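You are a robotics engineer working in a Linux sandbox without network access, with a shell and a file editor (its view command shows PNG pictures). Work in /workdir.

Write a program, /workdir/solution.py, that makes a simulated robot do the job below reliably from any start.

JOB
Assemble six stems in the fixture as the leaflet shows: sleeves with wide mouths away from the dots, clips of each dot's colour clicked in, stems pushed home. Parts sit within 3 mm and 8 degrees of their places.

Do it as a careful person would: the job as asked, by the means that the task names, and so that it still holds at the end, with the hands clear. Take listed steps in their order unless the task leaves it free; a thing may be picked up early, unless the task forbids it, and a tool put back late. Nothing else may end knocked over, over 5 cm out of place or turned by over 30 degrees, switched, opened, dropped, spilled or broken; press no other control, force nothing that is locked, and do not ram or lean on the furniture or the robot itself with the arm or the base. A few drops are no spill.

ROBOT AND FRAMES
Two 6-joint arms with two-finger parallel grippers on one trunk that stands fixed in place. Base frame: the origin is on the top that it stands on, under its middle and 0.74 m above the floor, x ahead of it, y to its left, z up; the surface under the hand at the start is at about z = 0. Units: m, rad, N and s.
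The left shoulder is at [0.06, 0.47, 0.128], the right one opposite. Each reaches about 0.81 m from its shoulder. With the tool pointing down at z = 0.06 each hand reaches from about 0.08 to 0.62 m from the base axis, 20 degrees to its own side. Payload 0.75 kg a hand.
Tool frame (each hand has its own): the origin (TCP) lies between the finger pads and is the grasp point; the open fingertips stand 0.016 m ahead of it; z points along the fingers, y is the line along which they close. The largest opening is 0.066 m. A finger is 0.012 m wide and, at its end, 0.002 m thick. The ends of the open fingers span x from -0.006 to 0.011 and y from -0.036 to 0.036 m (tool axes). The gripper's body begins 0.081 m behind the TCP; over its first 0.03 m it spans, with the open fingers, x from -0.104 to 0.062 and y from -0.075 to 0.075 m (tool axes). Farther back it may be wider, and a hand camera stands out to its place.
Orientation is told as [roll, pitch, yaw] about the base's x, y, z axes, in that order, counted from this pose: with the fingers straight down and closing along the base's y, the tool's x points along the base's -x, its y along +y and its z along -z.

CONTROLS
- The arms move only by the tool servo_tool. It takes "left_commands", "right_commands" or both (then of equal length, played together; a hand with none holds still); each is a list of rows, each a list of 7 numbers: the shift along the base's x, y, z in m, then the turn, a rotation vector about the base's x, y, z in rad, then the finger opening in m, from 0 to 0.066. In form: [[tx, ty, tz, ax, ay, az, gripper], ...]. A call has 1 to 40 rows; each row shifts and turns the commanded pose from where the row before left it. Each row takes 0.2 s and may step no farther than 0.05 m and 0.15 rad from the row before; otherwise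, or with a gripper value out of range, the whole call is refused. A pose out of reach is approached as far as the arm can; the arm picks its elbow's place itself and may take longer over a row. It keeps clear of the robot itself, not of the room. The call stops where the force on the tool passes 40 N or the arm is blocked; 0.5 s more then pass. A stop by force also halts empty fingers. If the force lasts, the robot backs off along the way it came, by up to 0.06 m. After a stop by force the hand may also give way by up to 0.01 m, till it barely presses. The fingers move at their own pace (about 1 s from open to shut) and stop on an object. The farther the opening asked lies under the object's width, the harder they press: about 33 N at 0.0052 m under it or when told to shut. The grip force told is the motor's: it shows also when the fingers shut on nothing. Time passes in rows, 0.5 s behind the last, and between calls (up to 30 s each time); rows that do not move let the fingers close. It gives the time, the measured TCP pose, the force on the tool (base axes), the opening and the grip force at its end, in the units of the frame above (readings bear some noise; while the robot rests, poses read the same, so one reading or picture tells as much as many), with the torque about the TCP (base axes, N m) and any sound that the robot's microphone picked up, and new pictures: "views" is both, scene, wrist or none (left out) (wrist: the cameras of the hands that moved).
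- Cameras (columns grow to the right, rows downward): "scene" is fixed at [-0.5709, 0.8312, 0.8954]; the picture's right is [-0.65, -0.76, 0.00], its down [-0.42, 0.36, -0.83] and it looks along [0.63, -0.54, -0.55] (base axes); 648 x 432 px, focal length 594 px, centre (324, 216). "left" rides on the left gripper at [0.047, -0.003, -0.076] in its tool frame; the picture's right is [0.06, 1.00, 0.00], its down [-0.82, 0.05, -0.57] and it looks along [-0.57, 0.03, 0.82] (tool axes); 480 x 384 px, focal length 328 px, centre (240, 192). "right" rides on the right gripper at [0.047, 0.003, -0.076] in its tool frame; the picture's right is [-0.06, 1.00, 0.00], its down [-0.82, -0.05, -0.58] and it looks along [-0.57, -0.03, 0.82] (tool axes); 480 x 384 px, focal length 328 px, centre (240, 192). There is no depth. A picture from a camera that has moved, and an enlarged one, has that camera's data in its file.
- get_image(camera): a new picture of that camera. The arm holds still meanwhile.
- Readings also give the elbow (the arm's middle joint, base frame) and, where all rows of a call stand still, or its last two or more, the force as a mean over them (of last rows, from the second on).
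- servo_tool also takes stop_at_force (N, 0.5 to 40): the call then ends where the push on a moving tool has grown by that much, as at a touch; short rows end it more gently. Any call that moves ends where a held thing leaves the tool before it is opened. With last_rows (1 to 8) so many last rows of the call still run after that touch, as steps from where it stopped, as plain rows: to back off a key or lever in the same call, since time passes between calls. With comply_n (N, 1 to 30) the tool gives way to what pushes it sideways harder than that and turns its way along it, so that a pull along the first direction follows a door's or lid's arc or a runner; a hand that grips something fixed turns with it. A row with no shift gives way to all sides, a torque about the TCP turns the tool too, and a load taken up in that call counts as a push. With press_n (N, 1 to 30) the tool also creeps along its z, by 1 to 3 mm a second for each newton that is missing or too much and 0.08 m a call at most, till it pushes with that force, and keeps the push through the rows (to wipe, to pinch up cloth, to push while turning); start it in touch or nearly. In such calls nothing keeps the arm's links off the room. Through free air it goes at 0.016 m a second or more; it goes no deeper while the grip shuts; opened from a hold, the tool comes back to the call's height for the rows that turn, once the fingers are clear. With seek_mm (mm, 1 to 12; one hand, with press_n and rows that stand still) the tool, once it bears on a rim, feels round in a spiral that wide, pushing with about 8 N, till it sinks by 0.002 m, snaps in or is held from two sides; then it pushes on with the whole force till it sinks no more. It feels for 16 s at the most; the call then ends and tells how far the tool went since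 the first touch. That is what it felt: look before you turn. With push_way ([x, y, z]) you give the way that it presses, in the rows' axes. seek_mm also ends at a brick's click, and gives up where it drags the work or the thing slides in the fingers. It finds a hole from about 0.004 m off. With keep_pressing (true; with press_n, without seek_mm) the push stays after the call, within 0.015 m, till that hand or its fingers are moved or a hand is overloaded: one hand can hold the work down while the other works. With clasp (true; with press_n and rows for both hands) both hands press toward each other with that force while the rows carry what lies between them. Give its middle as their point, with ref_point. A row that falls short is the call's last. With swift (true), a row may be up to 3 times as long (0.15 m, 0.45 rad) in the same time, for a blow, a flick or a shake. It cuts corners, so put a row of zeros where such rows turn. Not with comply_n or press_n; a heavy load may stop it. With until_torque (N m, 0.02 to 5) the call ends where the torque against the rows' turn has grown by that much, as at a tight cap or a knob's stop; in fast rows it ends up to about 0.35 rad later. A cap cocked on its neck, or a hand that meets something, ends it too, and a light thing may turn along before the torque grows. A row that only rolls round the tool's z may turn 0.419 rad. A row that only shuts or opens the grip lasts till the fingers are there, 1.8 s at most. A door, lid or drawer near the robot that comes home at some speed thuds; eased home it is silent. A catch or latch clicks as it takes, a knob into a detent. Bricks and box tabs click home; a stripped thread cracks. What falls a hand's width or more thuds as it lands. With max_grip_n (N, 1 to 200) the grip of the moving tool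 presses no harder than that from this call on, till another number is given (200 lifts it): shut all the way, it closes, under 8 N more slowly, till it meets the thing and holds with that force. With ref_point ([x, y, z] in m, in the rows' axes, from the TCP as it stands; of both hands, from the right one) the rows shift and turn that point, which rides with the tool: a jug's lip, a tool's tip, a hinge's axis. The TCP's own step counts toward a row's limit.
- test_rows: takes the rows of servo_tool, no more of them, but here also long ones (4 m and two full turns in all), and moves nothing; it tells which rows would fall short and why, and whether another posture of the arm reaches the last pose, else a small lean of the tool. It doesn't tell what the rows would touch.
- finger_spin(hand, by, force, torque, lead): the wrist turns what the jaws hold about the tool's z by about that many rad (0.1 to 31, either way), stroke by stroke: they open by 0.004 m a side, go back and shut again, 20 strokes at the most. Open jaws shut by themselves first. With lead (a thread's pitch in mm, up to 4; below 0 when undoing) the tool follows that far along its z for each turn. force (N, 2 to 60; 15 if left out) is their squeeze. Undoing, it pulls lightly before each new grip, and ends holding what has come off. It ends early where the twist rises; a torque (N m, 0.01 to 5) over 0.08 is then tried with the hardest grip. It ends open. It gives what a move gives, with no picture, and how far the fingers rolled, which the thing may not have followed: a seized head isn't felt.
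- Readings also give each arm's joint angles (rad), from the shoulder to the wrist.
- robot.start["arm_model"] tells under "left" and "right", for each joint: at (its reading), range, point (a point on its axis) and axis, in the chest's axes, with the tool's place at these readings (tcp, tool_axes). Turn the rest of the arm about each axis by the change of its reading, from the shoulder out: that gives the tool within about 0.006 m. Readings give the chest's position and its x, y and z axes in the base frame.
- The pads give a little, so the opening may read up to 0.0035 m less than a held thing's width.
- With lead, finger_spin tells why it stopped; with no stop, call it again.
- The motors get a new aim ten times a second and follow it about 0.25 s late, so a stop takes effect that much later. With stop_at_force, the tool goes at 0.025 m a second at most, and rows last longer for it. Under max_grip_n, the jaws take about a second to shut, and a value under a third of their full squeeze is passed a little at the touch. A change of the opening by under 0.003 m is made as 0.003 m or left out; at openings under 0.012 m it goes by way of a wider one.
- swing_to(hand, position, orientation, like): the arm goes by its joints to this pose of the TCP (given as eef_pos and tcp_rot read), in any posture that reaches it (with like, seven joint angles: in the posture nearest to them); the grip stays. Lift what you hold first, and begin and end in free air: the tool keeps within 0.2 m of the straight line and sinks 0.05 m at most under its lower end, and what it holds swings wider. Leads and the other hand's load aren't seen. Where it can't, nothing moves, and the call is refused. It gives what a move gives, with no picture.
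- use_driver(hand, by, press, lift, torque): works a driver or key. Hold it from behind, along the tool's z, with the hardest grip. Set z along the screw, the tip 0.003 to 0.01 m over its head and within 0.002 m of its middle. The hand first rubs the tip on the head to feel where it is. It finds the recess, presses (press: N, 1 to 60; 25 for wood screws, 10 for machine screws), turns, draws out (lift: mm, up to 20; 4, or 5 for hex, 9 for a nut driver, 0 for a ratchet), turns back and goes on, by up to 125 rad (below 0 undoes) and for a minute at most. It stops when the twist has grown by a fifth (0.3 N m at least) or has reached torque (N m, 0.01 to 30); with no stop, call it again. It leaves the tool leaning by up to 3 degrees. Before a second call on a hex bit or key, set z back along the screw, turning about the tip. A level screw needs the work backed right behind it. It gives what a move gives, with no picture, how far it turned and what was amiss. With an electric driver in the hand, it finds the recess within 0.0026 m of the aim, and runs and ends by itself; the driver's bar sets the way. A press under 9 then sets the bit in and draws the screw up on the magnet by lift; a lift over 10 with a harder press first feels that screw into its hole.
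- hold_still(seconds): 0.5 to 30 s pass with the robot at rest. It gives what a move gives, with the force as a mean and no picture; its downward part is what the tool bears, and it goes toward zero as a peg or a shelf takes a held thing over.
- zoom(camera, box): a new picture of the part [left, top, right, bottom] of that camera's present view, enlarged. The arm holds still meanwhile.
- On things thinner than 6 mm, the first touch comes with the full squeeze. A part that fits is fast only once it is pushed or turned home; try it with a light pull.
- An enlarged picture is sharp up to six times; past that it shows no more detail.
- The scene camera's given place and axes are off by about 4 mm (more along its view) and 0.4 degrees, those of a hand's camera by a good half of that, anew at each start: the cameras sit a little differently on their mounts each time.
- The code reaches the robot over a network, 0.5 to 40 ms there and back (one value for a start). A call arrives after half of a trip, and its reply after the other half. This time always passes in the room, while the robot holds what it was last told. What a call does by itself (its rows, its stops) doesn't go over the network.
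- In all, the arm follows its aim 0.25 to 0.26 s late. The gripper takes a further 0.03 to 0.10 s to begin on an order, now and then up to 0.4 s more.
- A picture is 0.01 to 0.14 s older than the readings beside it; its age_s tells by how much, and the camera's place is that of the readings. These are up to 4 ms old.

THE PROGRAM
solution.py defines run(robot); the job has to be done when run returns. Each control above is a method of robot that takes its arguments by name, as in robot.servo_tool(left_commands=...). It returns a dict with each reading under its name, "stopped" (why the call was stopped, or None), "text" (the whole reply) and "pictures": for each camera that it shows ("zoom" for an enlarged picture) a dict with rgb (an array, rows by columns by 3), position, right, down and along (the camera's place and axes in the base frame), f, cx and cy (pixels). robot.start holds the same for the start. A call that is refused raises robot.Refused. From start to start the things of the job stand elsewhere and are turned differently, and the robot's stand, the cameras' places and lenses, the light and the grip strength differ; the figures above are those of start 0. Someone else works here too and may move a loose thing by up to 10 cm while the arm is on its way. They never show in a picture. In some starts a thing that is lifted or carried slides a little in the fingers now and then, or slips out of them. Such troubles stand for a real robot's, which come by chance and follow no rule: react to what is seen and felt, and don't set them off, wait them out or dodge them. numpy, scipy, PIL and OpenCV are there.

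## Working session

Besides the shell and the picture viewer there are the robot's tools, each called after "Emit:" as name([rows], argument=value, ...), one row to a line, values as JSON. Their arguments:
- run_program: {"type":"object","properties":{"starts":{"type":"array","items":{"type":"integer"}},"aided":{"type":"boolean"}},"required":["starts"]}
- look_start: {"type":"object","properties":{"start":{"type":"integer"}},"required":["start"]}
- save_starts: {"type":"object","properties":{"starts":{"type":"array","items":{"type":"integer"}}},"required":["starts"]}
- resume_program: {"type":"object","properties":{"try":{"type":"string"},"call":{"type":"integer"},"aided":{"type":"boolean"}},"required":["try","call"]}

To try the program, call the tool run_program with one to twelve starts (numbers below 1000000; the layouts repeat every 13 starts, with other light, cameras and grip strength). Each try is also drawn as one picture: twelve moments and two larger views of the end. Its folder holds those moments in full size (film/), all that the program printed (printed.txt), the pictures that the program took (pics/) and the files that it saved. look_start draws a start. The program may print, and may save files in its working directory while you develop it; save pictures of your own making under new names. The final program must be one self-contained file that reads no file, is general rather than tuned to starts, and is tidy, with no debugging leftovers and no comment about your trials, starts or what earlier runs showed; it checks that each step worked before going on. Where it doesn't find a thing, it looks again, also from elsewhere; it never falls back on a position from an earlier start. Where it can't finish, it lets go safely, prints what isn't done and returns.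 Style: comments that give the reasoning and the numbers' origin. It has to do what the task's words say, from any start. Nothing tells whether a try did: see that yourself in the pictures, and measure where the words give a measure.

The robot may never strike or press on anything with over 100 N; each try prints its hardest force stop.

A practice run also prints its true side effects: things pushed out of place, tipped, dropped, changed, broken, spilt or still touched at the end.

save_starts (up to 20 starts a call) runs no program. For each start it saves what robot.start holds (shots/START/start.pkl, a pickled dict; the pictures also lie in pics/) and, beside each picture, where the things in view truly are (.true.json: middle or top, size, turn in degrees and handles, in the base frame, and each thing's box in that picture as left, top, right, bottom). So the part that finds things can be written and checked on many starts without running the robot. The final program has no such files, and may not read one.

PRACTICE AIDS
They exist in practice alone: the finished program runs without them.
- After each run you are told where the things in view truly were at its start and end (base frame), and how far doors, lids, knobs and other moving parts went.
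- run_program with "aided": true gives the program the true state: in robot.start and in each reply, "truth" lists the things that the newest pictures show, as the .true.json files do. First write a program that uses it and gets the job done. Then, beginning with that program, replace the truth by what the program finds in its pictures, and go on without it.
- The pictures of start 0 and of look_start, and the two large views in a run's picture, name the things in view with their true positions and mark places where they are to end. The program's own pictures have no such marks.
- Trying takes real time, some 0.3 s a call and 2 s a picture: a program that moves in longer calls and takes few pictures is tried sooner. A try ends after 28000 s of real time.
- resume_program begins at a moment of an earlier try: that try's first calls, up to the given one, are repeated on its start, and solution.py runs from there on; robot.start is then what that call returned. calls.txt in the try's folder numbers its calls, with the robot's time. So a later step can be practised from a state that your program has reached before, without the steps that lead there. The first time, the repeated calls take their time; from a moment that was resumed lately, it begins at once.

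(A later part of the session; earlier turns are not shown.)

```bash
cd /workdir; cat dev/p4_arm.py
```

```text
# ----------------------------------------------------------------------------- the arms
# The hand's frame has the tool's axes, with its origin between the fingertips.

FINGERTIPS = shift(3.8, 0, 16)
MOUNTS = {      # the cameras in the hand's frame, from the robot's description
    "left": shift(43.2, -2.76, -91.5) @ turn(*np.array([-28.1, -26.43, 83.63]) * DEG),
    "right": shift(43.2, 2.76, -91.5) @ turn(*np.array([-26.86, -28.55, 90.23]) * DEG)}
JOINTS = [0, 1, 3, 4, 5, 6]     # of the seven readings; the third is a dummy
SWING = (-1.13, 1.33)           # rad; beyond these test_rows says that the arm would meet the body

GAINS = np.array([80, 230, 230, 50, 50, 26]) * 1e3   # N mm / rad; the joints' stiffness
SLACK = np.array([4, 12, 8, 1.5, 3, 4]) * 1e-3      # rad; most of each joint's dead band by friction

# The readings are off by several degrees and millimetres. A Kalman filter learns why from
# every picture of a known thing. Its parts, with their standard deviations beforehand:
OFFSETS, SAG, WRIST, STAND, LOCAL = slice(0, 6), slice(6, 8), slice(8, 14), slice(14, 20), slice(20, 26)
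DOUBT = np.r_[np.array([1.5, 1, 1, 2.5, 2.5, 2.5]) * DEG,    # each joint's zero
              np.array([1.0, 1.0]) * DEG,                    # shoulder and elbow at full stretch
              spread(2, 2, 2, 1, 1, 1),                      # the hand on its wrist
              spread(1, 1, 2, 0.1, 0.1, 0.1),                # the arm's base in the world
              spread(0.6, 0.6, 0.8, 0.15, 0.15, 0.15)]       # the rest, which varies with posture

ENOUGH = 0.45       # a thing that is there scores 0.55 or more, a chance fit under 0.4

Sighting = namedtuple("Sighting", "pose score whole merit state doubt")


class Mishap(Exception):
    """A step did not go as planned; it may be tried again."""


def hand_pose(x=0.0, y=0.0, z=0.0, yaw=0.0, pitch=0.0, roll=0.0):
    """Fingers down, the camera looking along `yaw`; a positive pitch tips its view down."""
    return shift(x, y, z) @ turn(z=yaw) @ turn(y=pitch) @ turn(x=roll) @ pose(DOWN)


def split(step, pace):
    """A twist as rows of at most `pace` mm; none if it is next to nothing."""
    count = int(np.ceil(max(norm(step[:3]) / pace, norm(step[3:]) / 0.1) - 1e-3))
    return [step / max(count, 1)] * count


class Arm:
    def __init__(self, robot, side):
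        self.robot, self.side = robot, side
        model, chest = robot.start["arm_model"][side], np.array(robot.start["chest position"])
        self.axes = np.array([np.array(model["axis"][j]) / norm(model["axis"][j]) for j in JOINTS])
        self.pivots = (np.array(model["point"])[JOINTS] + chest) * 1000
        self.limits = np.vstack([np.add(SWING, (-0.03, 0.03)), np.array(model["range"])[JOINTS[1:]]])
        self.home_q = np.array(model["at"])[JOINTS]
        self.home = axes_pose(model["tool_axes"], (np.array(model["tcp"]) + chest) * 1000)
        self.wrist = apply(inv(self.home @ FINGERTIPS), self.pivots[4])     # in the hand's frame
        self.mount = MOUNTS[side]
        self.lens = None                    # any whole picture of this camera
        self.base = np.eye(4)               # the robot's base frame in the world
        self.state, self.doubt = np.zeros(26), np.diag(DOUBT ** 2)
        self.opening = 66.0                 # as last ordered
        self.q = self.home_q
        self.lead = np.zeros(6)             # how far each joint's aim is ahead of the joint
        self.load = None                    # the part between the fingers,
        self.held = self.grasp = None       # its pose in the hand's frame, how it was taken,
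        self.troubles = 0                   # and the mishaps since
        self.sounds = ""
        self.balked = False                 # whether the last move was cut short by the robot's body
        self.bad_poses = []                 # of the hand, where something went wrong
        self._note(robot.start)

    # ---- where the hand is

    def _note(self, reply):
        side = self.side
        q = np.array(reply[side + "_joint angles"])[JOINTS]
        # What the model can't explain fades over about half a radian of joint travel.
        keep = np.ones(26)
        keep[LOCAL] = np.exp(-norm(q - self.q) / 0.6)
        self.state = self.state * keep
        self.doubt = self.doubt * np.outer(keep, keep) + np.diag((1 - keep ** 2) * DOUBT ** 2)
        self.q = q
        R = Rotation.from_euler("xyz", reply[side + "_tcp_rot"]).as_matrix() @ DOWN
        # The pose is read more finely than the joints, so the difference is carried along.
        self.finer = gap(self._chain(q)[0], pose(R, np.array(reply[side + "_eef_pos"]) * 1000))
        self.width = reply[side + "_gripper_width"] * 1000
        self.force = self.base[:3, :3] @ reply[side + "_force"]

    def _chain(self, q):
        """The tool's pose in the base frame for these joint angles, and its Jacobian."""
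        R, p, axes, pivots = np.eye(3), np.zeros(3), [], []
        for axis, pivot, angle in zip(self.axes, self.pivots, q - self.home_q):
            axes.append(R @ axis)
            pivots.append(R @ pivot + p)
            R = R @ cv2.Rodrigues(axis * angle)[0]
            p = pivots[-1] - R @ pivot
        tool = pose(R, p) @ self.home
        return tool, np.vstack([np.cross(axes, tool[:3, 3] - pivots).T, np.transpose(axes)])

    def _true(self, q, state):
        """The hand's pose in the world when the joints read q."""
        bent = q + state[OFFSETS]
        bent[1:3] -= state[SAG] * self._chain(q)[1][2, 1:3] / 600      # by the weight's lever
        tool = nudge(self._chain(bent)[0], self.finer)
        return nudge(untwist(state[STAND]) @ self.base @ tool @ FINGERTIPS @ untwist(state[WRIST]), state[LOCAL])

    @property
    def hand(self):
        return self._true(self.q, self.state)

    @property
    def camera(self):
        return self.hand @ self.mount

    def links(self, q):
        """Points inside the forearm in the world, from the wrist to both sides of the elbow's
        wide housing (300 mm from the shoulder, straight up when that joint reads 0)."""
        swing = pose(None, self.pivots[1]) @ turn(z=q[0] * self.axes[0, 2])
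        elbow = apply(swing @ turn(y=q[1]), [(0, -30, 300), (0, 30, 300)])
        wrist = apply(self._chain(q)[0] @ FINGERTIPS, self.wrist)
        return apply(self.base, np.vstack(np.linspace(elbow, wrist, 6)))

    def cramped(self, q):
        """Whether the controls would stop short of this posture. They keep the roots of the
        fingers about 105 mm from the front of the arm's own turret."""
        turret = apply(shift(*self.pivots[0, :2]) @ turn(z=q[0] * self.axes[0, 2]), (39, 0, 76))
        roots = apply(self._chain(q)[0] @ FINGERTIPS, [(-4, -39, -75), (-4, 39, -75)])
        return np.linalg.norm(roots - turret, axis=1).min() < 108

    def anchor(self, base, loose):
        """Move the world's origin: the robot's base frame lies at this pose in it, this surely."""
        self.base = base
        self.doubt[STAND, STAND] += np.diag(loose ** 2)

    def joints_for(self, hand, near=None):
        """The joint readings that put the hand at this pose, or None. Without `near`, the
        search starts with the elbow up and the wrist's last joint in mid range."""
        q = near
        if near is None:
            here = apply(inv(self.base) @ hand, self.wrist) - self.pivots[1]
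            q = np.array([np.arctan2(here[1], here[0]) * self.axes[0, 2], 0.3, 1.5, 0, 1.35, 0])
            if not SWING[0] - 0.15 < q[0] < SWING[1] + 0.15:
                return None
            q[5] = twist(inv(self._true(q, self.state)) @ hand)[5] * np.sign(self.axes[5] @ self.home[:3, 2])
        for _ in range(25):
            error = gap(inv(self.base) @ self._true(q, self.state) @ inv(FINGERTIPS), inv(self.base) @ hand @ inv(FINGERTIPS))
            if norm(error[:3]) < 0.03 and norm(error[3:]) < 2e-4:
                q = np.r_[q[:5], np.angle(np.exp(1j * q[5]))]
                return q if (q > self.limits[:, 0]).all() and (q < self.limits[:, 1]).all() else None
            step = np.linalg.solve(self._chain(q + self.state[OFFSETS])[1], error)
            q = q + step / max(1, np.abs(step).max() / 0.4)
            if q[2] < 0.1:      # the elbow is straight: out of reach
                return None
        return None

    # ---- looking

    def picture(self, point=None):
        """The camera's whole view, or enlarged about a point as if that were 100 mm away."""
        if point is None:
            picture = Picture(self.robot.get_image(camera=self.side)["pictures"][self.side])
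        else:
            point = apply(inv(self.camera), point)
            half = self.lens.size / 2 / np.clip(point[2] / 100, 1.1, 5)
            middle = np.clip(self.lens.project(point), half, self.lens.size - half)
            box = [int(round(edge)) for edge in (*(middle - half), *(middle + half))]
            picture = Picture(self.robot.zoom(camera=self.side, box=box)["pictures"]["zoom"])
        for polygon in finger_shadows(self.width):
            picture.cover(apply(inv(self.mount), polygon))
        return picture

    def find_mount(self):
        """The camera sits a little differently each time; the open fingers show how."""
        picture = self.lens = Picture(self.robot.get_image(camera=self.side)["pictures"][self.side])
        match = Match(picture, finger_shape(self.width), inv(MOUNTS[self.side]),
                      np.diag(spread(2.5, 2, 3, 0.3, 0.3, 0.3) ** 2))
        if match.score > 0.6:
            self.mount = inv(match.pose)
        return match.score > 0.6

    def sight(self, picture, shape, guess, loose, blockers=(), rest=np.eye(4)):
        """Match a thing near the guess (a pose in the world; `loose` is its spread), from
        which it stands off by `rest`. The difference is shared between the thing and the
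        filter, by how unsure each is."""
        def seen(x):
            return inv(self._true(self.q, self.state + x[:26]) @ self.mount) @ guess @ untwist(x[26:]) @ rest
        expected = seen(np.zeros(32))
        slopes = np.array([twist(inv(expected) @ seen(d)) for d in np.eye(32) * 1e-4]).T / 1e-4
        doubt = block_diag(self.doubt, np.diag(loose ** 2))
        joint = slopes @ doubt @ slopes.T + np.diag(spread(0.1, 0.1, 0.1, 0.03, 0.03, 0.03) ** 2)
        view = inv(self.camera)
        match = Match(picture, shape, expected, joint, [(s, view @ T) for s, T in blockers])
        gain, x = doubt @ slopes.T @ np.linalg.inv(joint), np.zeros(32)
        for _ in range(3):
            x = gain @ (twist(inv(seen(x)) @ match.pose) + slopes @ x)
        shrink = match.information @ np.linalg.inv(np.eye(6) + joint @ match.information)
        return Sighting(guess @ untwist(x[26:]) @ rest, match.score * (match.seen >= 25), match.whole, max(match.merit, 0),
                        self.state + x[:26], (doubt - doubt @ slopes.T @ shrink @ slopes @ doubt)[:26, :26])

    def believe(self, sighting):
        """The thing's pose in the world, or None. If it is there, the filter learns from it."""
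        if sighting.score < ENOUGH:
            return None
        self.state, self.doubt = sighting.state, sighting.doubt
        self.base, self.state[STAND] = untwist(self.state[STAND]) @ self.base, 0
        return sighting.pose

    def locate(self, picture, shape, guesses, loose, blockers=()):
        return self.believe(max((self.sight(picture, shape, guess, loose, blockers) for guess in guesses), key=lambda s: s.merit))

    def locate_held(self, picture, shape, guess, loose, slides):
        """The same for a thing between the fingers; poses are in the hand's frame. It pivots about
        the pads. It is taken to have slid down or tipped `slides` times as far if that fits clearly better."""
        lever = np.eye(6)
        lever[:3, 3:] = np.cross(inv(guess)[:3, 3] * (1, 0, 0), np.eye(3)).T
        matches = {s: Match(picture, shape, inv(self.mount) @ guess, lever @ np.diag((loose * (1, 1, s, 1, s, 1)) ** 2) @ lever.T)
                   for s in {1, slides}}
        match = matches[slides if matches[slides].merit > 1.1 * matches[1].merit else 1]
        return self.mount @ match.pose if match.score >= ENOUGH - 0.05 and match.seen >= 20 else None

    def follow_tip(self, picture):
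        """A stem may have tipped in the fingers, which shows at its far end alone. So raise its
        model about the pads until the top of the tip leaves the stem's colour, which at this
        grazing angle pales to that of wood."""
        pads = shift(inv(self.held)[0, 3])
        for pitch in np.arange(15, -20, -0.2) * DEG:
            held = self.held @ pads @ turn(y=pitch) @ inv(pads)
            top = apply(inv(self.mount) @ held, [(106.5, y, 4.3) for y in (-2, 0, 2)])
            if picture.share("orange", top) + picture.share("wood", top) == 0:
                return held
        return self.held

    def aimed(self, hand, point):
        """This pose slid sideways until the point shows just short of the fingertips, in the
        part of the picture that the fingers leave free (5 to 25 degrees off the hand's z)."""
        eye, ray = apply(hand, self.mount[:3, 3]), hand[:3, :3] @ (-np.tan(17 * DEG), 0, 1)
        return shift(*(point - eye - ray * (point[2] - eye[2]) / ray[2])) @ hand

    # ---- moving

    def along(self, start, goal):
        """Hand poses and joints about every 40 mm or 0.25 rad of the way that `go` takes."""
        q0, q1 = self.joints_for(start), self.joints_for(goal)
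        if q0 is None or q1 is None:
            yield goal, None
            return
        count, q = int(max(norm(gap(start, goal)[:3]) / 40, np.abs(q1 - q0).max() / 0.25)) + 1, q0
        for t in np.arange(1, count + 1) / count:
            hand = pose(self._true(q0 + t * (q1 - q0), self.state)[:3, :3], start[:3, 3] + t * gap(start, goal)[:3])
            q = self.joints_for(hand, q)
            yield hand, q

    def _steps(self, q0, q1, pace):
        """A straight line for the tool, turned as the joints would turn it, so that the
        wrist goes round the way that it can. `pace` is in mm a row."""
        first, last = self._chain(q0)[0], self._chain(q1)[0]
        count = int(max(norm(last[:3, 3] - first[:3, 3]) / pace, np.abs(q1 - q0).max() / 0.2)) + 1
        while True:
            path = [pose(self._chain(q0 + t * (q1 - q0))[0][:3, :3], first[:3, 3] + t * (last[:3, 3] - first[:3, 3]))
                    for t in np.linspace(0, 1, count + 1)]
            steps = np.array([gap(a, b) for a, b in zip(path, path[1:])])
            if np.linalg.norm(steps[:, 3:], axis=1).max() < 0.14:       # the controls allow 0.15
                return steps
            count += 1 + count // 10

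    def _send(self, steps):
        """Play these steps. What the joints don't follow of them is kept in mind as lead."""
        rows = [[*map(float, step[:3] / 1000), *map(float, step[3:]), self.opening / 1000] for step in steps]
        self.lead = self.lead + np.linalg.solve(self._chain(self.q)[1], np.sum(steps, 0))
        for i in range(0, len(rows), 40):
            before = self.q
            reply = self.robot.servo_tool(**{self.side + "_commands": rows[i:i + 40]}, views="none")
            self._note(reply)
            self.sounds += str(reply.get("heard") or "")
            self.lead -= self.q - before
            self.balked = "out of reach" in reply["text"]
            if self.balked:
                self.lead = np.clip(self.lead, -SLACK, SLACK)
            if reply["stopped"]:
                self.lead = np.zeros(6)
                self.check_grip()
                raise Mishap(f"the {self.side} arm was stopped")

    def go(self, hand, pace=45.0, touching=False):
        """Move by the difference between where the hand is and this pose. A joint that turns
        back first gets its dead band on top, or the hand would swerve by several mm. In free
        air, what is then still missing is put down to gravity; in touch it is strain, which
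        the next move takes off again."""
        before = self.q
        q = self.joints_for(hand, before if norm(gap(self.hand, hand)[3:]) < 0.5 else None)
        if q is None:
            raise Mishap(f"the {self.side} arm can't reach")
        steps = self._steps(before, q, pace)
        first, last = self._chain(before)[1], self._chain(q)[1]
        going, ending = (np.linalg.solve(J, step) * len(steps) for J, step in ((first, steps[0]), (last, steps[-1])))
        early = np.where(np.abs(going) > 0.002, np.sign(going) * SLACK, np.clip(self.lead, -SLACK, SLACK))
        late = np.where(np.abs(ending) > 0.02, np.sign(ending) * SLACK, early)
        self._send([*split(first @ (early - self.lead), 25), *steps, *split(last @ (late - early), 25)])
        if not touching:
            self.lead = np.where(np.abs(self.q - before) > 0.005, late, np.clip(self.lead, -SLACK, SLACK))
        if norm(gap(self.hand, hand)[:3]) > (5 if self.balked and pace < 20 else 30):
            raise Mishap(f"the {self.side} arm did not get there")

    def relax(self):
        """Take off all strain, lest the hand spring aside when the fingers open."""
        self._send(split(self._chain(self.q)[1] @ -self.lead, 25))

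    def sink(self, hand, pace=4.0, touching=False):
        """A short, nearly vertical move. The wrist takes out the level error by tilting the hand
        a fraction of a degree, so that the big joints with their wide dead bands need not turn back."""
        now, upright = apply(self.hand, self.wrist), apply(hand, self.wrist)
        tilt = np.cross(upright - hand[:3, 3], (now - upright) * (1, 1, 0)) / norm(self.wrist) ** 2
        self.go(nudge(hand, np.r_[0, 0, 0, tilt * min(1, 1.2 * DEG / (norm(tilt) + 1e-9))]), pace, touching)

    def settle(self, hand, within, tries=4):
        """Soft joints with friction stop a millimetre or so off, so go again until the hand is
        close enough. `within` holds the tolerances across the table and in height. False if
        it stays 4 mm high, and so must be resting on something."""
        for _ in range(tries):
            error = gap(self.hand, hand)
            if norm(error[:2]) < within[0] and abs(error[2]) < within[1]:
                break
            # A height that is good enough is left alone.
            self.sink(shift(z=-error[2] * (abs(error[2]) < within[1])) @ hand, 8)
            if max(error[2], gap(self.hand, hand)[2]) < -4:
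                return False
        return True

    def feel(self, way, distance, step=3.0):
        """Advance in steps until the hand touches, and take the last push back. Friction alone
        makes for up to 3 mm of lag or 4 N, but only a touch makes for both."""
        start, force, ordered = self.hand[:3, 3], self.force, 0.0
        while ordered < distance:
            self._send([np.r_[self.base[:3, :3].T @ way * step, 0, 0, 0]])
            ordered += step
            lag = ordered - (self.hand[:3, 3] - start) @ way
            if lag + (force - self.force) @ way / 2 > 5:
                return self._send([np.r_[self.base[:3, :3].T @ way * -lag, 0, 0, 0]])

    def lean(self, force):
        """Push with this much more force, until the next `go`. The arm is five times softer
        sideways than outwards, so each joint is wound up by its own share of the load."""
        J = self._chain(self.q)[1]
        force = self.base[:3, :3].T @ force
        lever = (self._chain(self.q)[0] @ FINGERTIPS)[:3, 3] - self._chain(self.q)[0][:3, 3]
        self._send(split(J @ (J.T @ np.r_[force, np.cross(lever, force)] / GAINS), 8))

    def grip(self, opening):
        """Open or shut. A row that only changes the grip lasts until the fingers are there."""
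        self.opening = float(opening)
        self._send(np.zeros((1, 6)))

    def take(self, part, held, grasp):
        self.load, self.held, self.grasp, self.troubles = part, held, grasp, 0

    @property
    def holding(self):
        return self.width > 4       # half of the thinnest part

    def check_grip(self):
        if self.load and not self.holding:
            raise Mishap(f"the {self.load.kind.name} has slipped out")
```

```bash
cd /workdir; cat dev/p5_plan.py
```

```text
# ----------------------------------------------------------------------------- planning

CRUISE = 90.0       # fingertips in transit: 30 mm over the filled fixture, for load and sag
OWN_SIDE = 590.0    # the table's half width; a wall or other furniture stands beyond
FAR_SIDE = 320.0    # the other arm waits beyond this

# The outside of the hand is a cross: the fingers' rail, a bracket ahead and the camera behind.
BODY = np.array([(x, y, z) for x in (-30, 25) for y in (-75, -38, 0, 38, 75) for z in (-90, -115)]
                + [(x, y, z) for x, z in ((-108, -105), (-108, -150), (-70, -105), (58, -97)) for y in (-24, 24)]
                + [(x, y, z) for x in (-30, 30) for y in (-35, 35) for z in (-180, -235)], float)


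class Kind(namedtuple("Kind", "name shape length width rests opening gripped depth spots ends pitches spare_spots slants")):
    """The size is that of a part's patch of colour, `rests` are the poses in which it can lie on
    a floor (upright first), `gripped` is what the fingers read on it. They take it at one of the
    `spots` along it, their lowest corner `depth` under its axis, at one of the `pitches`. Just
    to move it, any of the `spare_spots` and `slants` (roll and skew, either way) will do."""

    def fits(self, width):
        return abs(width - self.gripped) < 2


# The hand's pose is in the part's `frame`. Only a square grasp serves for fitting.
Grasp = namedtuple("Grasp", "cost hand opening square")
NO_GRASP = Grasp(np.inf, None, None, False)


def rests(*poses):
    return [shift(z=height) @ turn(z=yaw * DEG) @ turn(roll * DEG, pitch * DEG) for height, roll, pitch, yaw in poses]


# A sleeve is taken between its lugs. It can also lie on a lug, or on its pocket.
SLEEVE = Kind("sleeve", sleeve_shape(), 96, 20,
              rests((SLEEVE_AXIS, 0, 0, 0), (SLEEVE_AXIS, 180, 0, 0),
                    *((z, s * roll, 0, 0) for z, roll in ((13.2, 42), (17, 90), (13.2, 138)) for s in (-1, 1))),
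              42, 28.1, 6.0, (1.6,), (0, 180), (0, -8, 8, -16, 16, -23, 23, -30, 30), (1.6, -34, 41),
              ((0, 0), (10, 0), (18, 0), (36, 0), (45, 0), (0, 25), (10, 25)))
# A clip is taken as low as the pocket's rails allow. It can lie on any of its sides.
CLIPS = {colour: Kind(colour + " clip", clip_shape(colour), 16, 10,
                      rests((CLIP_MIDDLE, 0, 0, 0), (4, 180, 0, 0), (5.4, 90, 0, 0), (5.4, -90, 0, 0), (8.5, 0, -90, 0), (8.5, 0, 90, 0)),
                      24, 10.3, 2.0, (0,), (0, 180), SLEEVE.pitches, (0,), ((0, 0), (10, 0), (20, 0)))
         for colour in ("red", "green", "blue")}
# A stem is taken behind its middle, leaning back, so that the camera sees the tip ahead.
STEM = Kind("stem", stem_shape(), 210, 7, rests((STEM_AXIS, 0, 0, 0)),
            26, 8.0, 4.0, (-50, -30, -12), (0,), (-12, -18, -9, -6, -24), (-12, -55, 35, 85), ((0, 0), (10, 0), (20, 0)))

# The normals of the flats that the pads line up with: every 45 degrees round a part, and its ends.
FLATS = np.array([(0, np.cos(a), np.sin(a)) for a in np.arange(8) * 45 * DEG] + [(1, 0, 0), (-1, 0, 0)])


class Part:
    """A part rests on a level floor at this height, or, if that is None, is perched anyhow."""

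    def __init__(self, kind, place, floor=None, score=1.0):
        self.kind, self.floor, self.score = kind, floor, score
        self.handled = False
        self.put(place)

    def put(self, place):
        self.rest = max(self.kind.rests, key=lambda rest: round(rest[2, :3] @ place[2, :3], 6))
        self.ground = level(place @ inv(self.rest), self.floor)
        self.pose = place if self.floor is None else self.ground @ self.rest
        # Grasps are planned in a level frame at its middle, but follow a long perched part's slant.
        self.frame = pose(self.ground[:3, :3], self.pose[:3, 3])
        if self.floor is None and not self.small and place[2, 2] > np.cos(35 * DEG):
            self.rest, self.frame = self.kind.rests[0], place

    @property
    def upright(self):
        return self.rest is self.kind.rests[0]

    @property
    def small(self):
        return self.kind.length < 30

    @property
    def block(self):
        half = np.array([self.kind.length / 2 + 3, 0.7 * self.kind.width, 0.65 * self.kind.width])
        return self.pose, -half, half


def fingers(opening):
    """Points on the outside of the fingers, in the hand's frame."""
    outline = ((-5, 1.8, 0), (5, 1.8, 0), (-9, 4, -12), (7, 7, -12), (10, 13, -25), (14, 21, -44), (-23, 5, -50))
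    return np.array([(x, s * (opening / 2 + y), z) for x, y, z in outline for s in (-1, 1)])


def clearance(points, blocks):
    """How far each point is from the nearest of these blocks: (pose, low corner, high corner)."""
    gaps = [np.full(len(points), np.inf)]
    for place, low, high in blocks:
        p = apply(inv(place), points)
        gaps.append(np.maximum(low - p, p - high).max(1))
    return np.min(gaps, 0)


def raised(hand, z):
    """The hand drawn back along its fingers up to this height."""
    return hand @ shift(z=max(z - hand[2, 3], 0) / hand[2, 2])


def grasp_pose(spot, end, pitch, depth, roll=0):
    """The hand in the part's frame. The fingertips are 10 mm wide, so a corner dips with
    pitch; they are set so that the slanting pads stay centred on the spot."""
    slant = np.sin(pitch * DEG)
    return (shift(spot) @ turn(x=roll * DEG) @ turn(z=end * DEG)
            @ hand_pose(-(2 + 1.5 * depth) * slant, 0, 5 * abs(slant) - depth, 0, pitch * DEG))


def pinched(held):
    """Where a part ends up in the hand's frame once the pads have closed on it."""
    flat = FLATS[np.argmax(FLATS @ held[1, :3])]
    axis = np.cross(flat, held[1, :3])
    spot = shift(inv(held)[0, 3])
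    held = held @ spot @ turn(*axis * np.arcsin(norm(axis)) / (norm(axis) + 1e-9))
    return shift(y=-held[1, 3]) @ held @ inv(spot)


def landing(kind, held):
    """The most upright rest in which a part held like this can be laid down with level
    jaws (off slanting ones it rolls), and with the hand's body off the table."""
    def merit(rest):
        hand = rest @ inv(held)
        return rest[2, 2] - 10 * max(abs(hand[2, 1]) - 0.3, 0) - max(10 - apply(hand, BODY)[:, 2].min(), 0) / 5
    return max(kind.rests, key=merit)


def makeshifts(kind):
    """Grasps that will do to move a part: anywhere along it, slanting, or shallow."""
    grasps = []
    slants = {(a * roll, b * skew) for roll, skew in kind.slants for a, b in product((-1, 1), repeat=2)}
    for spot, end, pitch, (roll, skew), loss in product(kind.spare_spots, (0, 180), (0, -15, 15, -30, 28, -45),
                                                        sorted(slants), (0, 0.1, 0.2, 0.3, 0.37)):
        cost = abs(spot) / 25 + abs(pitch) / 12 + abs(roll) / 6 + abs(skew) / 8 + 20 * loss
        # Rolled, the lower finger is in the way of going deep, the more so the wider they open.
        grasps.append(Grasp(cost, grasp_pose(spot, end + skew, pitch, kind.depth - loss * kind.width, roll),
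                            (kind.gripped + 8 if roll else kind.opening) + abs(skew) / 3, False))
    return grasps


def rightings(part):
    """Grasps after which a tumbled part can be laid down more upright than it is."""
    if part.small:
        # The hand's body lets it pitch from -52 to 38 degrees: just a quarter turn. The
        # clip's closed sides are a better hold than its ends.
        hands = [turn(z=end * DEG) @ hand_pose(pitch=pitch * DEG) @ shift(z=-1.2) for end in range(0, 360, 90) for pitch in (-52, 38)]
        grasps = [Grasp(2 * abs(hand[:3, 1] @ part.rest[:3, 0]), hand, 28, False) for hand in hands]
    else:
        # From 33 degrees the pads turn a sleeve on to its next flat.
        grasps = [Grasp(abs(pitch) / 12, grasp_pose(1.6, end, pitch, 2, roll), 36, False)
                  for end in (0, 180) for pitch in (0, -15, 15) for roll in (-33, 33)]
    return [grasp for grasp in grasps
            if landing(part.kind, pinched(inv(part.frame @ grasp.hand) @ part.pose))[2, 2] > part.rest[2, 2] + 0.1]


class Planner:
    """Chooses grasps, viewpoints and routes that the arms can reach without touching anything."""

    def __init__(self, arms):
        self.arms = arms
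        # Upright cylinders in the base frame (centre, radius, top): the mast, which leans back,
        # and the arms' feet, with the margin that the controls keep round them, and turrets.
        self.columns = [((x, 0), radius, top) for x, radius, top in ((-10, 50, 65), (-10, 34, 135), (-25, 30, 250), (-70, 50, 2000))]
        self.columns += [(arm.pivots[0, :2], radius, top) for arm in arms for radius, top in ((116, 76), (55, 170))]
        self.room = []                      # blocks: the leaflet and the wall
        self.bench = []                     # the fixture and the clips' rack, where the fingers work
        self.loose = []                     # parts seen lying about

    def distances(self, arm, points, bench=True):
        """How far each of these points in the world is from the nearest fixed thing."""
        p, outwards = apply(inv(arm.base), points), points[:, 1] * np.sign(arm.pivots[0, 1])
        gaps = [OWN_SIDE - outwards, FAR_SIDE + outwards, clearance(points, self.room + (self.bench if bench else []))]
        gaps += [np.maximum(np.hypot(*(p[:, :2] - centre).T) - radius, p[:, 2] - top) for centre, radius, top in self.columns]
        return np.min(gaps, 0)

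    def neighbours(self, part):
        return self.bench + [other.block for other in self.loose if other is not part]

    def strain(self, arm, hand, q, load=(), working=False):
        """A cost for one pose: 0 if easy, growing near obstacles and the ends of the joints'
        ranges, infinite if unsafe. `load` holds points of a carried part in the hand's frame."""
        if q is None or not SWING[0] < q[0] < SWING[1] or not 0.5 < q[2] < 2.8 or abs(q[5]) > 2.93 or arm.cramped(q):
            return np.inf
        body, tips = apply(hand, BODY), apply(hand, np.vstack([fingers(44), *load]))
        room = min(self.distances(arm, body).min(), body[:, 2].min() - 4,
                   clearance(body, [part.block for part in self.loose]).min(),
                   self.distances(arm, tips, not working).min(),
                   self.distances(arm, arm.links(q)).min() - 26)                # half a link's width
        if room < 6:
            return np.inf
        return (max(0, 25 - room) / 5 + 60 * max(0, q[0] - SWING[1] + 0.06) + 35 * max(0, 1.0 - q[2]) ** 2
                + 5 * max(0, abs(q[5]) - 2.6))

    def cost(self, arm, hands, working=True):
        """The worst strain among these poses. What has failed before had better be done otherwise."""
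        worst = 0.0
        for hand in hands:
            failures = sum(near(hand, bad, spread(40, 40, 100, 5, 5, 15)) for bad in arm.bad_poses)
            worst = max(worst, self.strain(arm, hand, arm.joints_for(hand), working=working) + 3 * failures)
            if worst == np.inf:
                break
        return worst

    def easiest(self, arm, hands):
        """The first of these poses that is easy, else the least hard."""
        return min(hands, key=lambda hand: max(self.cost(arm, [hand]), 3))

    def above(self, arm, hand):
        """Where the approach to this pose begins. That is at cruising height, but lower
        where the arm would be at full stretch or would lean back against the wall."""
        heights = [z for z in (CRUISE, 72, 55) if z > hand[2, 3] + 28] or [max(hand[2, 3], CRUISE)]
        costs = [self.cost(arm, [raised(hand, z)], False) + (CRUISE - z) / 12 for z in heights]
        return raised(hand, heights[np.argmin(costs)])

    def approach(self, arm, hand):
        """The cost of coming down to this pose."""
        if self.cost(arm, [hand]) == np.inf:
            return np.inf
        over = self.above(arm, hand)
        return self.cost(arm, [hand, over]) + (CRUISE - over[2, 3]) / 12

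    def holds(self, kind, places):
        """For each arm, the square grasps with which it can hold a part at all these places and
        see its front end (25 of the 30 degrees in view), each with what it costs more than its best."""
        holds = {}
        for arm in self.arms:
            grasps = []
            for spot, end, pitch in product(kind.spots, kind.ends, kind.pitches):
                hand = grasp_pose(spot, end, pitch, kind.depth)
                tip = apply(inv(hand @ arm.mount), (kind.length / 2 * np.cos(end * DEG), 0, 0))
                if tip[1] < tip[2] * np.tan(25 * DEG):
                    cost = (abs(pitch - kind.pitches[0]) + abs(spot - kind.spots[0])) / 8
                    grasps.append(Grasp(cost + self.cost(arm, [place @ hand for place in places]), hand, kind.opening, True))
            least = min(grasp.cost for grasp in grasps)
            holds[arm] = [grasp._replace(cost=grasp.cost - least) for grasp in grasps if grasp.cost < np.inf]
        return holds

    def grasp(self, part, grasps, limit=np.inf):
        """The best of these grasps (listed by arm) for a part as it lies, and its arm."""
        best, chosen = NO_GRASP, None
        for grasp, arm in sorted(((grasp, arm) for arm in grasps for grasp in grasps[arm]), key=lambda pair: pair[0].cost):
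            if grasp.cost >= min(best.cost, limit):
                break
            hand = part.frame @ grasp.hand
            # The fingers come down wide open, so that the camera sees past them, until 30 mm short.
            tips = apply(hand, np.vstack([fingers(opening) - (0, 0, back) for opening, back in ((grasp.opening, 0), (grasp.opening, 12), (66, 30))]))
            if part.floor is None or (tips[:, 2].min() > -1 and clearance(tips, self.neighbours(part)).min() > 2):
                cost = grasp.cost + self.approach(arm, hand)
                if cost < min(best.cost, limit):
                    best, chosen = grasp._replace(cost=cost), arm
        return best, chosen

    def useful_grasp(self, part, holds, limit):
        """One of the holds for an upright part, else a grasp that rights it."""
        if part.upright:
            return self.grasp(part, holds, limit)
        return self.grasp(part, dict.fromkeys(self.arms, rightings(part) if part.floor is not None else []), limit + 3)

    def handy_spot(self, arm, holds):
        """The arm's load as it would lie in the nearest free place where it can be put down and
        (unless `holds` is None) taken up again with ease. None if there is none."""
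        kind = arm.load.kind
        rest = landing(kind, arm.held)
        here = level(arm.hand @ arm.held @ inv(rest), 0)
        outline = list(product(np.linspace(-0.55, 0.55, 12) * kind.length, (-kind.width, 0, kind.width), [0]))
        moves = product(range(-420, 421, 35), range(-420, 421, 35), range(-150, 181, 30))
        for x, y, yaw in sorted(moves, key=lambda move: np.hypot(move[0], move[1]) + abs(move[2])):
            part = Part(kind, shift(x, y) @ here @ turn(z=yaw * DEG) @ rest, 0)
            points, hand = apply(part.frame, outline), part.pose @ inv(arm.held)
            if (min(self.distances(arm, points).min(), clearance(points, self.neighbours(part)).min()) > 20
                    and clearance(apply(hand, fingers(kind.opening)), self.neighbours(part)).min() > 5
                    and apply(inv(arm.base), points)[:, 0].min() > 0 and self.approach(arm, hand) < 6
                    and (holds is None or self.useful_grasp(part, holds, 3)[1])):
                return part
        return None

    def viewpoint(self, arm, point, distance, yaws=range(0, 360, 30)):
        """A hand pose from which the camera looks at this point, as steeply as may be, or None."""
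        best = (np.inf, None)
        for pitch in (15, 0, -15):
            for yaw in yaws:
                hand = hand_pose(0, 0, 0, yaw * DEG, pitch * DEG)
                hand = shift(*(point - apply(hand @ arm.mount, (0, 0, distance)))) @ hand
                q = arm.joints_for(hand)
                cost = self.strain(arm, hand, q)
                if cost < np.inf:
                    best = min(best, (cost + (15 - pitch) / 10 + norm(q - arm.q) / 2, hand), key=lambda item: item[0])
        return best[1]

    def route(self, arm, goal):
        """Hand poses that lead to a goal in free air: up if need be, then straight across if
        that is free, else by way of one pose in the open in front of the arm's base."""
        load = []
        if arm.load:
            kind = arm.load.kind
            ends = product(np.linspace(-0.53, 0.53, 7) * kind.length, (-0.7 * kind.width, 0.7 * kind.width), [-0.6 * kind.width])
            load = [apply(arm.held, list(ends))]
        start = arm.hand
        if start[2, 3] < 50 or self.strain(arm, start, arm.q, load) == np.inf:
            start = self.above(arm, start)

        def free(a, b):
            return all(q is not None and (self.strain(arm, hand, q, load) < np.inf or norm(gap(hand, goal)[:3]) < 1)
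                       for hand, q in arm.along(a, b))

        if free(start, goal):
            return [start, goal]
        inward = -np.sign(arm.pivots[0, 1])
        vias = [arm.base @ shift(*arm.pivots[0, :2]) @ turn(z=inward * swing * DEG) @ hand_pose(radius, 0, z, yaw * DEG)
                for swing, radius, z, yaw in product((15, 35, 55, 70), (260, 340, 420), (CRUISE, 180), range(-150, 151, 50))]
        vias.sort(key=lambda via: sum(norm(d[:3]) + 60 * norm(d[3:]) for d in (gap(start, via), gap(via, goal))))
        for via in vias:
            if self.strain(arm, via, arm.joints_for(via), load) < np.inf and free(start, via) and free(via, goal):
                return [start, via, goal]
        raise Mishap(f"the {arm.side} arm finds no free way")
```

```bash
cd /workdir; sed -n 1,330p dev/p6_job.py
```

```text
# ----------------------------------------------------------------------------- the job

UP = np.array([0, 0, 1.0])
EXACT = np.zeros(6)
HOME = 32.7         # a stem's middle along its sleeve when its collar meets the wide mouth
BORE_PLAY = 2.5     # the bore is this much wider than the stem all round, so the stem lies low
CLIP_SEAT = 12.2    # a clip's middle over the sleeve's axis once it has clicked in,
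CLIP_PROUD = 3.5    # and how much higher it lies on the catches before that
TILT = 6 * DEG      # lifts a sleeve's narrow end 10 mm over its wide one, clear of the posts
TRIES = 12          # at each step
SEARCHES = 8        # of the whole table, in all


class Bay:
    def __init__(self, number):
        self.number, self.x = number, bay_x(number)
        # The sleeve's narrow end, and with it the clip's roller, points to the dot.
        self.seat = shift(self.x, 0, SEAT) @ turn(z=-90 * DEG)
        self.colour = None
        self.sleeve = self.clip = self.stem = None      # the poses of the parts that are in it
        self.clicked = self.home = False

    @property
    def pocket(self):
        """Where a clip lies before it is pressed in."""
        return self.sleeve @ shift(POCKET, 0, CLIP_SEAT + CLIP_PROUD)

    def contents(self):
        return [(kind.shape, place) for kind, place in ((SLEEVE, self.sleeve), (CLIPS.get(self.colour), self.clip), (STEM, self.stem))
                if place is not None]

    def lacks(self):
        """The steps that are still to do here."""
        return [step for step, done in (("sleeve", self.sleeve is not None), ("clip", self.clicked), ("stem", self.home)) if not done]


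class Job:
    def __init__(self, robot):
        self.arms = [Arm(robot, "right"), Arm(robot, "left")]
        self.plan = Planner(self.arms)
        self.bays = [Bay(number) for number in range(6)]
        self.busy = self.arms[0]            # the one arm that is not parked
        self.holds = {}                     # by a kind's name, the grasps that will fit the next one
        self.searches = 0
        self.failures = (Mishap, robot.Refused, np.linalg.LinAlgError)

    # ---- getting about

    def park(self, arm):
        arm.opening = 66.0
        self.move(arm, arm.base @ hand_pose(400, np.sign(arm.pivots[0, 1]) * 430, 200))

    def move(self, arm, goal):
        """Up, across and down."""
        for hand in self.plan.route(arm, goal):
            error = gap(arm.hand, hand)
            if norm(error[:3]) > 8 or norm(error[3:]) > 3 * DEG:
                arm.go(hand)

    def travel(self, arm, goal):
        if self.busy is not arm:
            self.park(self.busy)
        self.busy = arm
        self.move(arm, goal)

    def view(self, arm, point, distance, **options):
        """A picture of this point, or None if this arm can't get one."""
        hand = self.plan.viewpoint(arm, np.array(point, float), distance, **options)
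        if hand is None:
            return None
        arm.opening = 66.0
        try:
            self.travel(arm, hand)
        except self.failures:
            return None
        return arm.picture()

    def blockers(self, arm, x=0.0, reach=1.5 * PITCH, but=None):
        """The load, and the parts in the bays within reach of x, but for the one at that pose."""
        things = [(shape, place) for bay in self.bays if abs(bay.x - x) < reach for shape, place in bay.contents() if place is not but]
        return things + ([(arm.load.kind.shape, arm.hand @ arm.held)] if arm.load else [])

    def see_fixture(self, arm, picture):
        return arm.locate(picture, FIXTURE, [np.eye(4)], EXACT, self.blockers(arm, reach=np.inf)) is not None

    def see_fitted(self, arm, picture, kind, guesses, loose, but):
        blockers = self.blockers(arm, guesses[0][0, 3], but=but) + [(FIXTURE, np.eye(4))]
        return arm.locate(picture, kind.shape, guesses, loose, blockers)

    def resee_sleeve(self, arm, picture, bay, loose):
        place = self.see_fitted(arm, picture, SLEEVE, [bay.sleeve], loose, bay.sleeve)
        if place is not None:
            bay.sleeve = place

    # ---- finding things

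    def spots(self, arm):
        """Points that, seen from 380 mm, cover this arm's half of the table."""
        side = np.sign(arm.pivots[0, 1])
        return [apply(arm.base, (x, side * y, 0))
                for x, y in ((310, 200), (530, 260), (530, 440), (290, 420), (70, 250), (110, 70))]

    def find_fixture(self):
        """Make the fixture the world's origin. Both arms have to reach it, so begin between them."""
        for arm in self.arms:
            for point in [(330, 0, 0)] + self.spots(arm):
                picture = self.view(arm, point, 380)
                for patch in picture.patches(arm.camera, "grey", 295, 165, PLATE)[:3] if picture else []:
                    best = max((arm.sight(picture, FIXTURE, level(patch, 0) @ turn(z=end), spread(10, 10, 0, 0, 0, 3))
                                for end in (0, np.pi)), key=lambda s: s.merit)
                    # The bays are all alike, so a fit that is one bay off looks nearly as good.
                    best = max((arm.sight(picture, FIXTURE, level(best.pose) @ shift(x), spread(5, 5, 0, 0, 0, 1))
                                for x in (-PITCH, 0, PITCH)), key=lambda s: s.merit)
                    if best.score > 0.5:
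                        return arm, level(best.pose)
        raise Mishap("the fixture is nowhere to be seen")

    def calibrate(self, arm):
        """Show the filter the fixture from several sides, and read the dots meanwhile."""
        facing, seen = -np.sign(arm.pivots[0, 1]), 0
        for x, distance, yaw in ((0, 330, 90), (-40, 250, 30), (40, 210, 75), (-80, 220, -15)):
            picture = self.view(arm, (x, -facing * 30, BEAM), distance, yaws=facing * (yaw + np.array([0, 15])))
            if picture and self.see_fixture(arm, picture):
                seen += 1
                self.read_dots(arm, picture)
        if seen < 2:
            raise Mishap(f"the {arm.side} camera does not make out the fixture")

    def read_dots(self, arm, picture):
        disc = np.array([(x, y, 0) for x in (-4, 0, 4) for y in (-4, 0, 4)])
        for bay, colour in product(self.bays, CLIPS):
            if picture.share(colour, apply(inv(arm.camera), disc + (bay.x, DOT_Y, PLATE))) > 0.85:
                bay.colour = colour

    def find_leaflet(self, arm):
        """It stands right behind the fixture, and the wall 40 mm behind its top. Until it is
        found, all of that strip counts as taken."""
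        picture = self.view(arm, (230, 0, 60), 480, yaws=(-30, -15, 0, 15, 30))
        place = picture and arm.locate(picture, LEAFLET, [shift(175)], spread(8, 25, 0.5, 0.2, 0.5, 3))
        if place is not None:
            self.plan.room[0] = (place @ turn(y=30 * DEG), (0, -210, 0), (60, 210, 304))

    def identify(self, arm, picture, part, loose, habit=1.05):
        """The best sighting of a part near its pose, any way round and in any rest; on the rack
        it can only be upright. Where two fit about equally, it is taken to be upright, and by
        the factor `habit` to lie as it was believed to."""
        blockers = self.blockers(arm, part.pose[0, 3]) + [(FIXTURE, np.eye(4))] if part.floor is None else []
        rests = part.kind.rests[:1] if part.floor == RACK else part.kind.rests
        sightings = [(arm.sight(picture, part.kind.shape, part.ground @ turn(z=end * DEG), loose, blockers, rest),
                      (1.1 if rest is rests[0] else 1) * (habit if rest is part.rest and not end else 1))
                     for rest in rests for end in range(0, 360, 90 if part.small else 180)]
        return max(sightings, key=lambda pair: pair[0].merit * pair[1])[0]

    def scan(self, arm, picture, kinds):
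        """Add the parts of these kinds that lie about in this picture to the list."""
        plan, eye = self.plan, arm.camera[:3, 3]
        for kind in kinds:
            for patch in picture.patches(arm.camera, kind.shape.colour, kind.length, kind.width, kind.rests[0][2, 3])[:8]:
                part = Part(kind, patch, 0)
                racked = shift(*(eye - patch[:3, 3]) * RACK / (eye[2] - patch[2, 3])) @ patch
                ring = apply(inv(arm.camera) @ racked, [(15 * np.cos(a), 15 * np.sin(a), -3) for a in np.arange(16) * np.pi / 8])
                if part.small and picture.share("wood", ring) > 0.5:
                    part = Part(kind, racked, RACK)
                middle = level(part.pose, 5)[None, :3, 3]
                if min(plan.distances(arm, middle, False), clearance(middle, plan.bench[:1])) < 0:
                    continue
                best = self.identify(arm, arm.picture(part.pose[:3, 3]) if part.small else picture, part,
                                     spread(2 + kind.length / 30, 3, 0.3, 0.5, 0.3, 1 + 200 / kind.length))
                found = Part(kind, best.pose, part.floor, best.score * best.whole)
                same = [other for other in plan.loose if other.kind is kind and
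                        (np.abs(apply(inv(other.frame), found.pose[:3, 3])[:2]) < (kind.length * 0.7 + 8, 20)).all()]
                if best.score > ENOUGH and best.whole > 0.6 and all(other.score < found.score for other in same):
                    plan.loose = [other for other in plan.loose if other not in same] + [found]

    def survey(self, arm):
        for point in self.spots(arm):
            picture = self.view(arm, point, 380)
            if picture:
                self.scan(arm, picture, [SLEEVE, STEM, *CLIPS.values()])

    def look_for(self, arm, kind, point):
        picture = self.view(arm, point, 300)
        if picture:
            self.scan(arm, picture, [kind])

    def find_lost(self, arm, kind, place):
        """Look for a part that has left the fingers at this pose. Unless it turns up on the
        table, it may have come to rest on the fixture below, at any of its levels."""
        known = len(self.plan.loose)
        self.look_for(arm, kind, place[:3, 3] * (1, 1, 0))
        if len(self.plan.loose) > known or clearance(level(place, 0)[None, :3, 3], self.plan.bench[:1])[0] > kind.length / 2:
            return
        picture = self.view(arm, level(place, SEAT)[:3, 3], 220)
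        if picture and self.see_fixture(arm, picture):
            best = max((self.identify(arm, picture, Part(kind, level(place, z) @ kind.rests[0]), spread(10, 10, 4, 10, 6, 8))
                        for z in (PLATE, BEAM, POSTS, SEAT + SLEEVE_AXIS)), key=lambda sighting: sighting.merit)
            if best.score > ENOUGH:
                self.plan.loose.append(Part(kind, best.pose))

    def search(self, kind):
        """Look the table over again until a part of this kind turns up, each time from
        other viewpoints."""
        self.searches += 1
        if self.searches > SEARCHES:
            raise Mishap(f"no {kind.name} is to be found")
        offset, distance = ((0, 340), (70, 270), (-70, 270))[self.searches % 3]
        for arm in sorted(self.arms, key=lambda arm: arm is not self.busy):
            for point in self.spots(arm):
                picture = self.view(arm, point + (offset, offset / 2, 0), distance)
                if picture:
                    self.scan(arm, picture, [kind])
                if any(part.kind is kind for part in self.plan.loose):
                    return

    def prepare(self):
        for arm in self.arms:
            self.park(arm)
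        for arm in self.arms:
            if not (arm.find_mount() or self.view(arm, self.spots(arm)[0], 300) and arm.find_mount()):
                raise Mishap(f"the {arm.side} camera does not make out its fingers")
        first, fixture = self.find_fixture()
        self.plan.bench = [(np.eye(4), (-150, -100, -20), (150, 68, PLATE)), (np.eye(4), (-141, -58, 0), (141, 58, POSTS + 2))]
        self.plan.room = [(shift(165) @ turn(y=30 * DEG), (0, -260, 0), (60, 260, 304)),
                          (shift(365), (0, -2000, 0), (500, 2000, 2000))]
        for arm in self.arms:
            arm.anchor(inv(fixture), spread(25, 25, 0, 0, 0, 4) if arm is first else spread(4, 4, 0, 0, 0, 1))
        for arm in sorted(self.arms, key=lambda arm: arm is not first):
            arm.base = first.base
            self.calibrate(arm)
            if arm is first:
                self.find_leaflet(arm)
            self.survey(arm)
        # The rack reaches 25 mm to each side of every clip on it.
        self.plan.bench += [(part.ground, (-22, -26, -40), (22, 26, -3)) for part in self.plan.loose if part.floor]
        if not all(bay.colour for bay in self.bays):
            raise Mishap("the colours of the dots can't be read")

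    # ---- taking a part

    def choose(self, kind):
        """A part of this kind, and the grasp and arm to fit it with, or else to move it. First
        come those that are perched or have tumbled, or lie close to the fixture, which is the
        more in the way the fuller it gets; then the awkward ones, since the near bays leave more choice."""
        plan, options = self.plan, []
        for part in [part for part in plan.loose if part.kind is kind]:
            grasp, arm = plan.useful_grasp(part, self.holds[kind.name], 8)
            urgency = 200 * (part.floor is None) + 100 * (not part.upright) + 50 * part.handled + 30 * (abs(part.pose[1, 3]) < 170)
            options.append((urgency + (grasp.cost if arm else -1), part, grasp, arm))
        for _, part, grasp, arm in sorted(options, key=lambda option: -option[0]):
            if arm is None:
                grasp, arm = plan.grasp(part, dict.fromkeys(self.arms, makeshifts(kind)))
            if arm:
                return part, grasp, arm
            plan.loose.remove(part)
        return None

    def pick(self, part, grasp, arm):
        """One try at taking a part. It is looked at twice on the way down, as it may have been moved."""
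        planned, rest, arm.opening = part.frame, part.rest, 66.0
        self.travel(arm, self.plan.above(arm, planned @ grasp.hand))
        # How far it may be off in height, roll and pitch. A clip's size tells little of its height.
        tilts = (0.3, 0.5, 0.3) if part.floor is not None else (0.3, 8, 8) if part.small else (2, 8, 4)
        for first in (True, False):
            picture = arm.picture(part.pose[:3, 3] if part.small else None)
            if first:
                # Among the fixture's many edges a wrong way round fits more easily by chance.
                habit = 2 if part.floor is None else 1.05
                place = arm.believe(self.identify(arm, picture, part, spread(7, 7, *tilts, 4 + 4 * part.small), habit))
            else:
                place = arm.believe(arm.sight(picture, part.kind.shape, part.frame, spread(2, 2, *tilts, 2), (), inv(part.frame) @ part.pose))
            if place is None:
                self.plan.loose.remove(part)
                arm.bad_poses.append(arm.hand)
                return self.find_lost(arm, part.kind, part.pose)
            part.put(place)
            if (part.rest is not rest or not near(part.frame, planned, spread(15, 15, 15, 8, 8, 8))
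                    or self.plan.cost(arm, [part.frame @ grasp.hand]) == np.inf):
                return None         # to be planned anew
            if first:
                arm.go(part.frame @ grasp.hand @ shift(z=-30))
        self.close_on(part, grasp, arm)

    def close_on(self, part, grasp, arm):
        kind, hand = part.kind, part.frame @ grasp.hand
        arm.opening = grasp.opening
        arm.go(hand @ shift(z=-16), 8)
        arm.go(hand @ shift(z=-9), 8)
        if not arm.settle(hand @ shift(z=-9), (1.5, 3)):
            raise Mishap(f"something is in the way to the {kind.name}")
        if kind is STEM and part.floor == 0:
            # A thin rod's picture tells little about its height, so feel for the table.
            arm.feel(hand[:3, 2], 20)
            part.pose = shift(z=apply(arm.hand, fingers(grasp.opening))[:, 2].min() - 0.3) @ part.pose
        else:
            arm.go(hand, 8)
            arm.settle(hand, (1.5, 1.2), 2)
        arm.grip(0)
        if not (kind.fits(arm.width) if grasp.square else arm.holding):
            arm.grip(grasp.opening)
            raise Mishap(f"the fingers did not close on the {kind.name}")
        self.plan.loose.remove(part)
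        arm.take(part, pinched(inv(arm.hand) @ part.pose), grasp)
        arm.go(shift(z=16) @ arm.hand, 15)
        arm.go(self.plan.above(arm, arm.hand), 25)

    def put_down(self, arm, holds):
        """Lay the load where it can be taken with one of these holds, if any are given."""
        part = self.plan.handy_spot(arm, holds)
        if part is None:
            raise Mishap(f"there is no room to put the {arm.load.kind.name} down")
        hand = part.pose @ inv(arm.held)
        self.travel(arm, self.plan.above(arm, hand))
        arm.go(hand @ shift(z=-20), 25)
        arm.check_grip()
        self.lower(arm, shift(z=0.5) @ hand)
        self.let_go(arm, 30)
        part.handled = True
        self.plan.loose.append(part)

    def lower(self, arm, hand):
        arm.go(shift(z=8) @ hand, 8)
        arm.go(shift(z=3) @ hand, 4)
        arm.settle(hand, (6, 1), 3)

    def fetch(self, kind, places):
        """The arm that holds a part of this kind ready for these places; it fetches one unless
        it still does. One that has given trouble twice is put down and taken afresh."""
        self.holds[kind.name] = self.plan.holds(kind, places)
```

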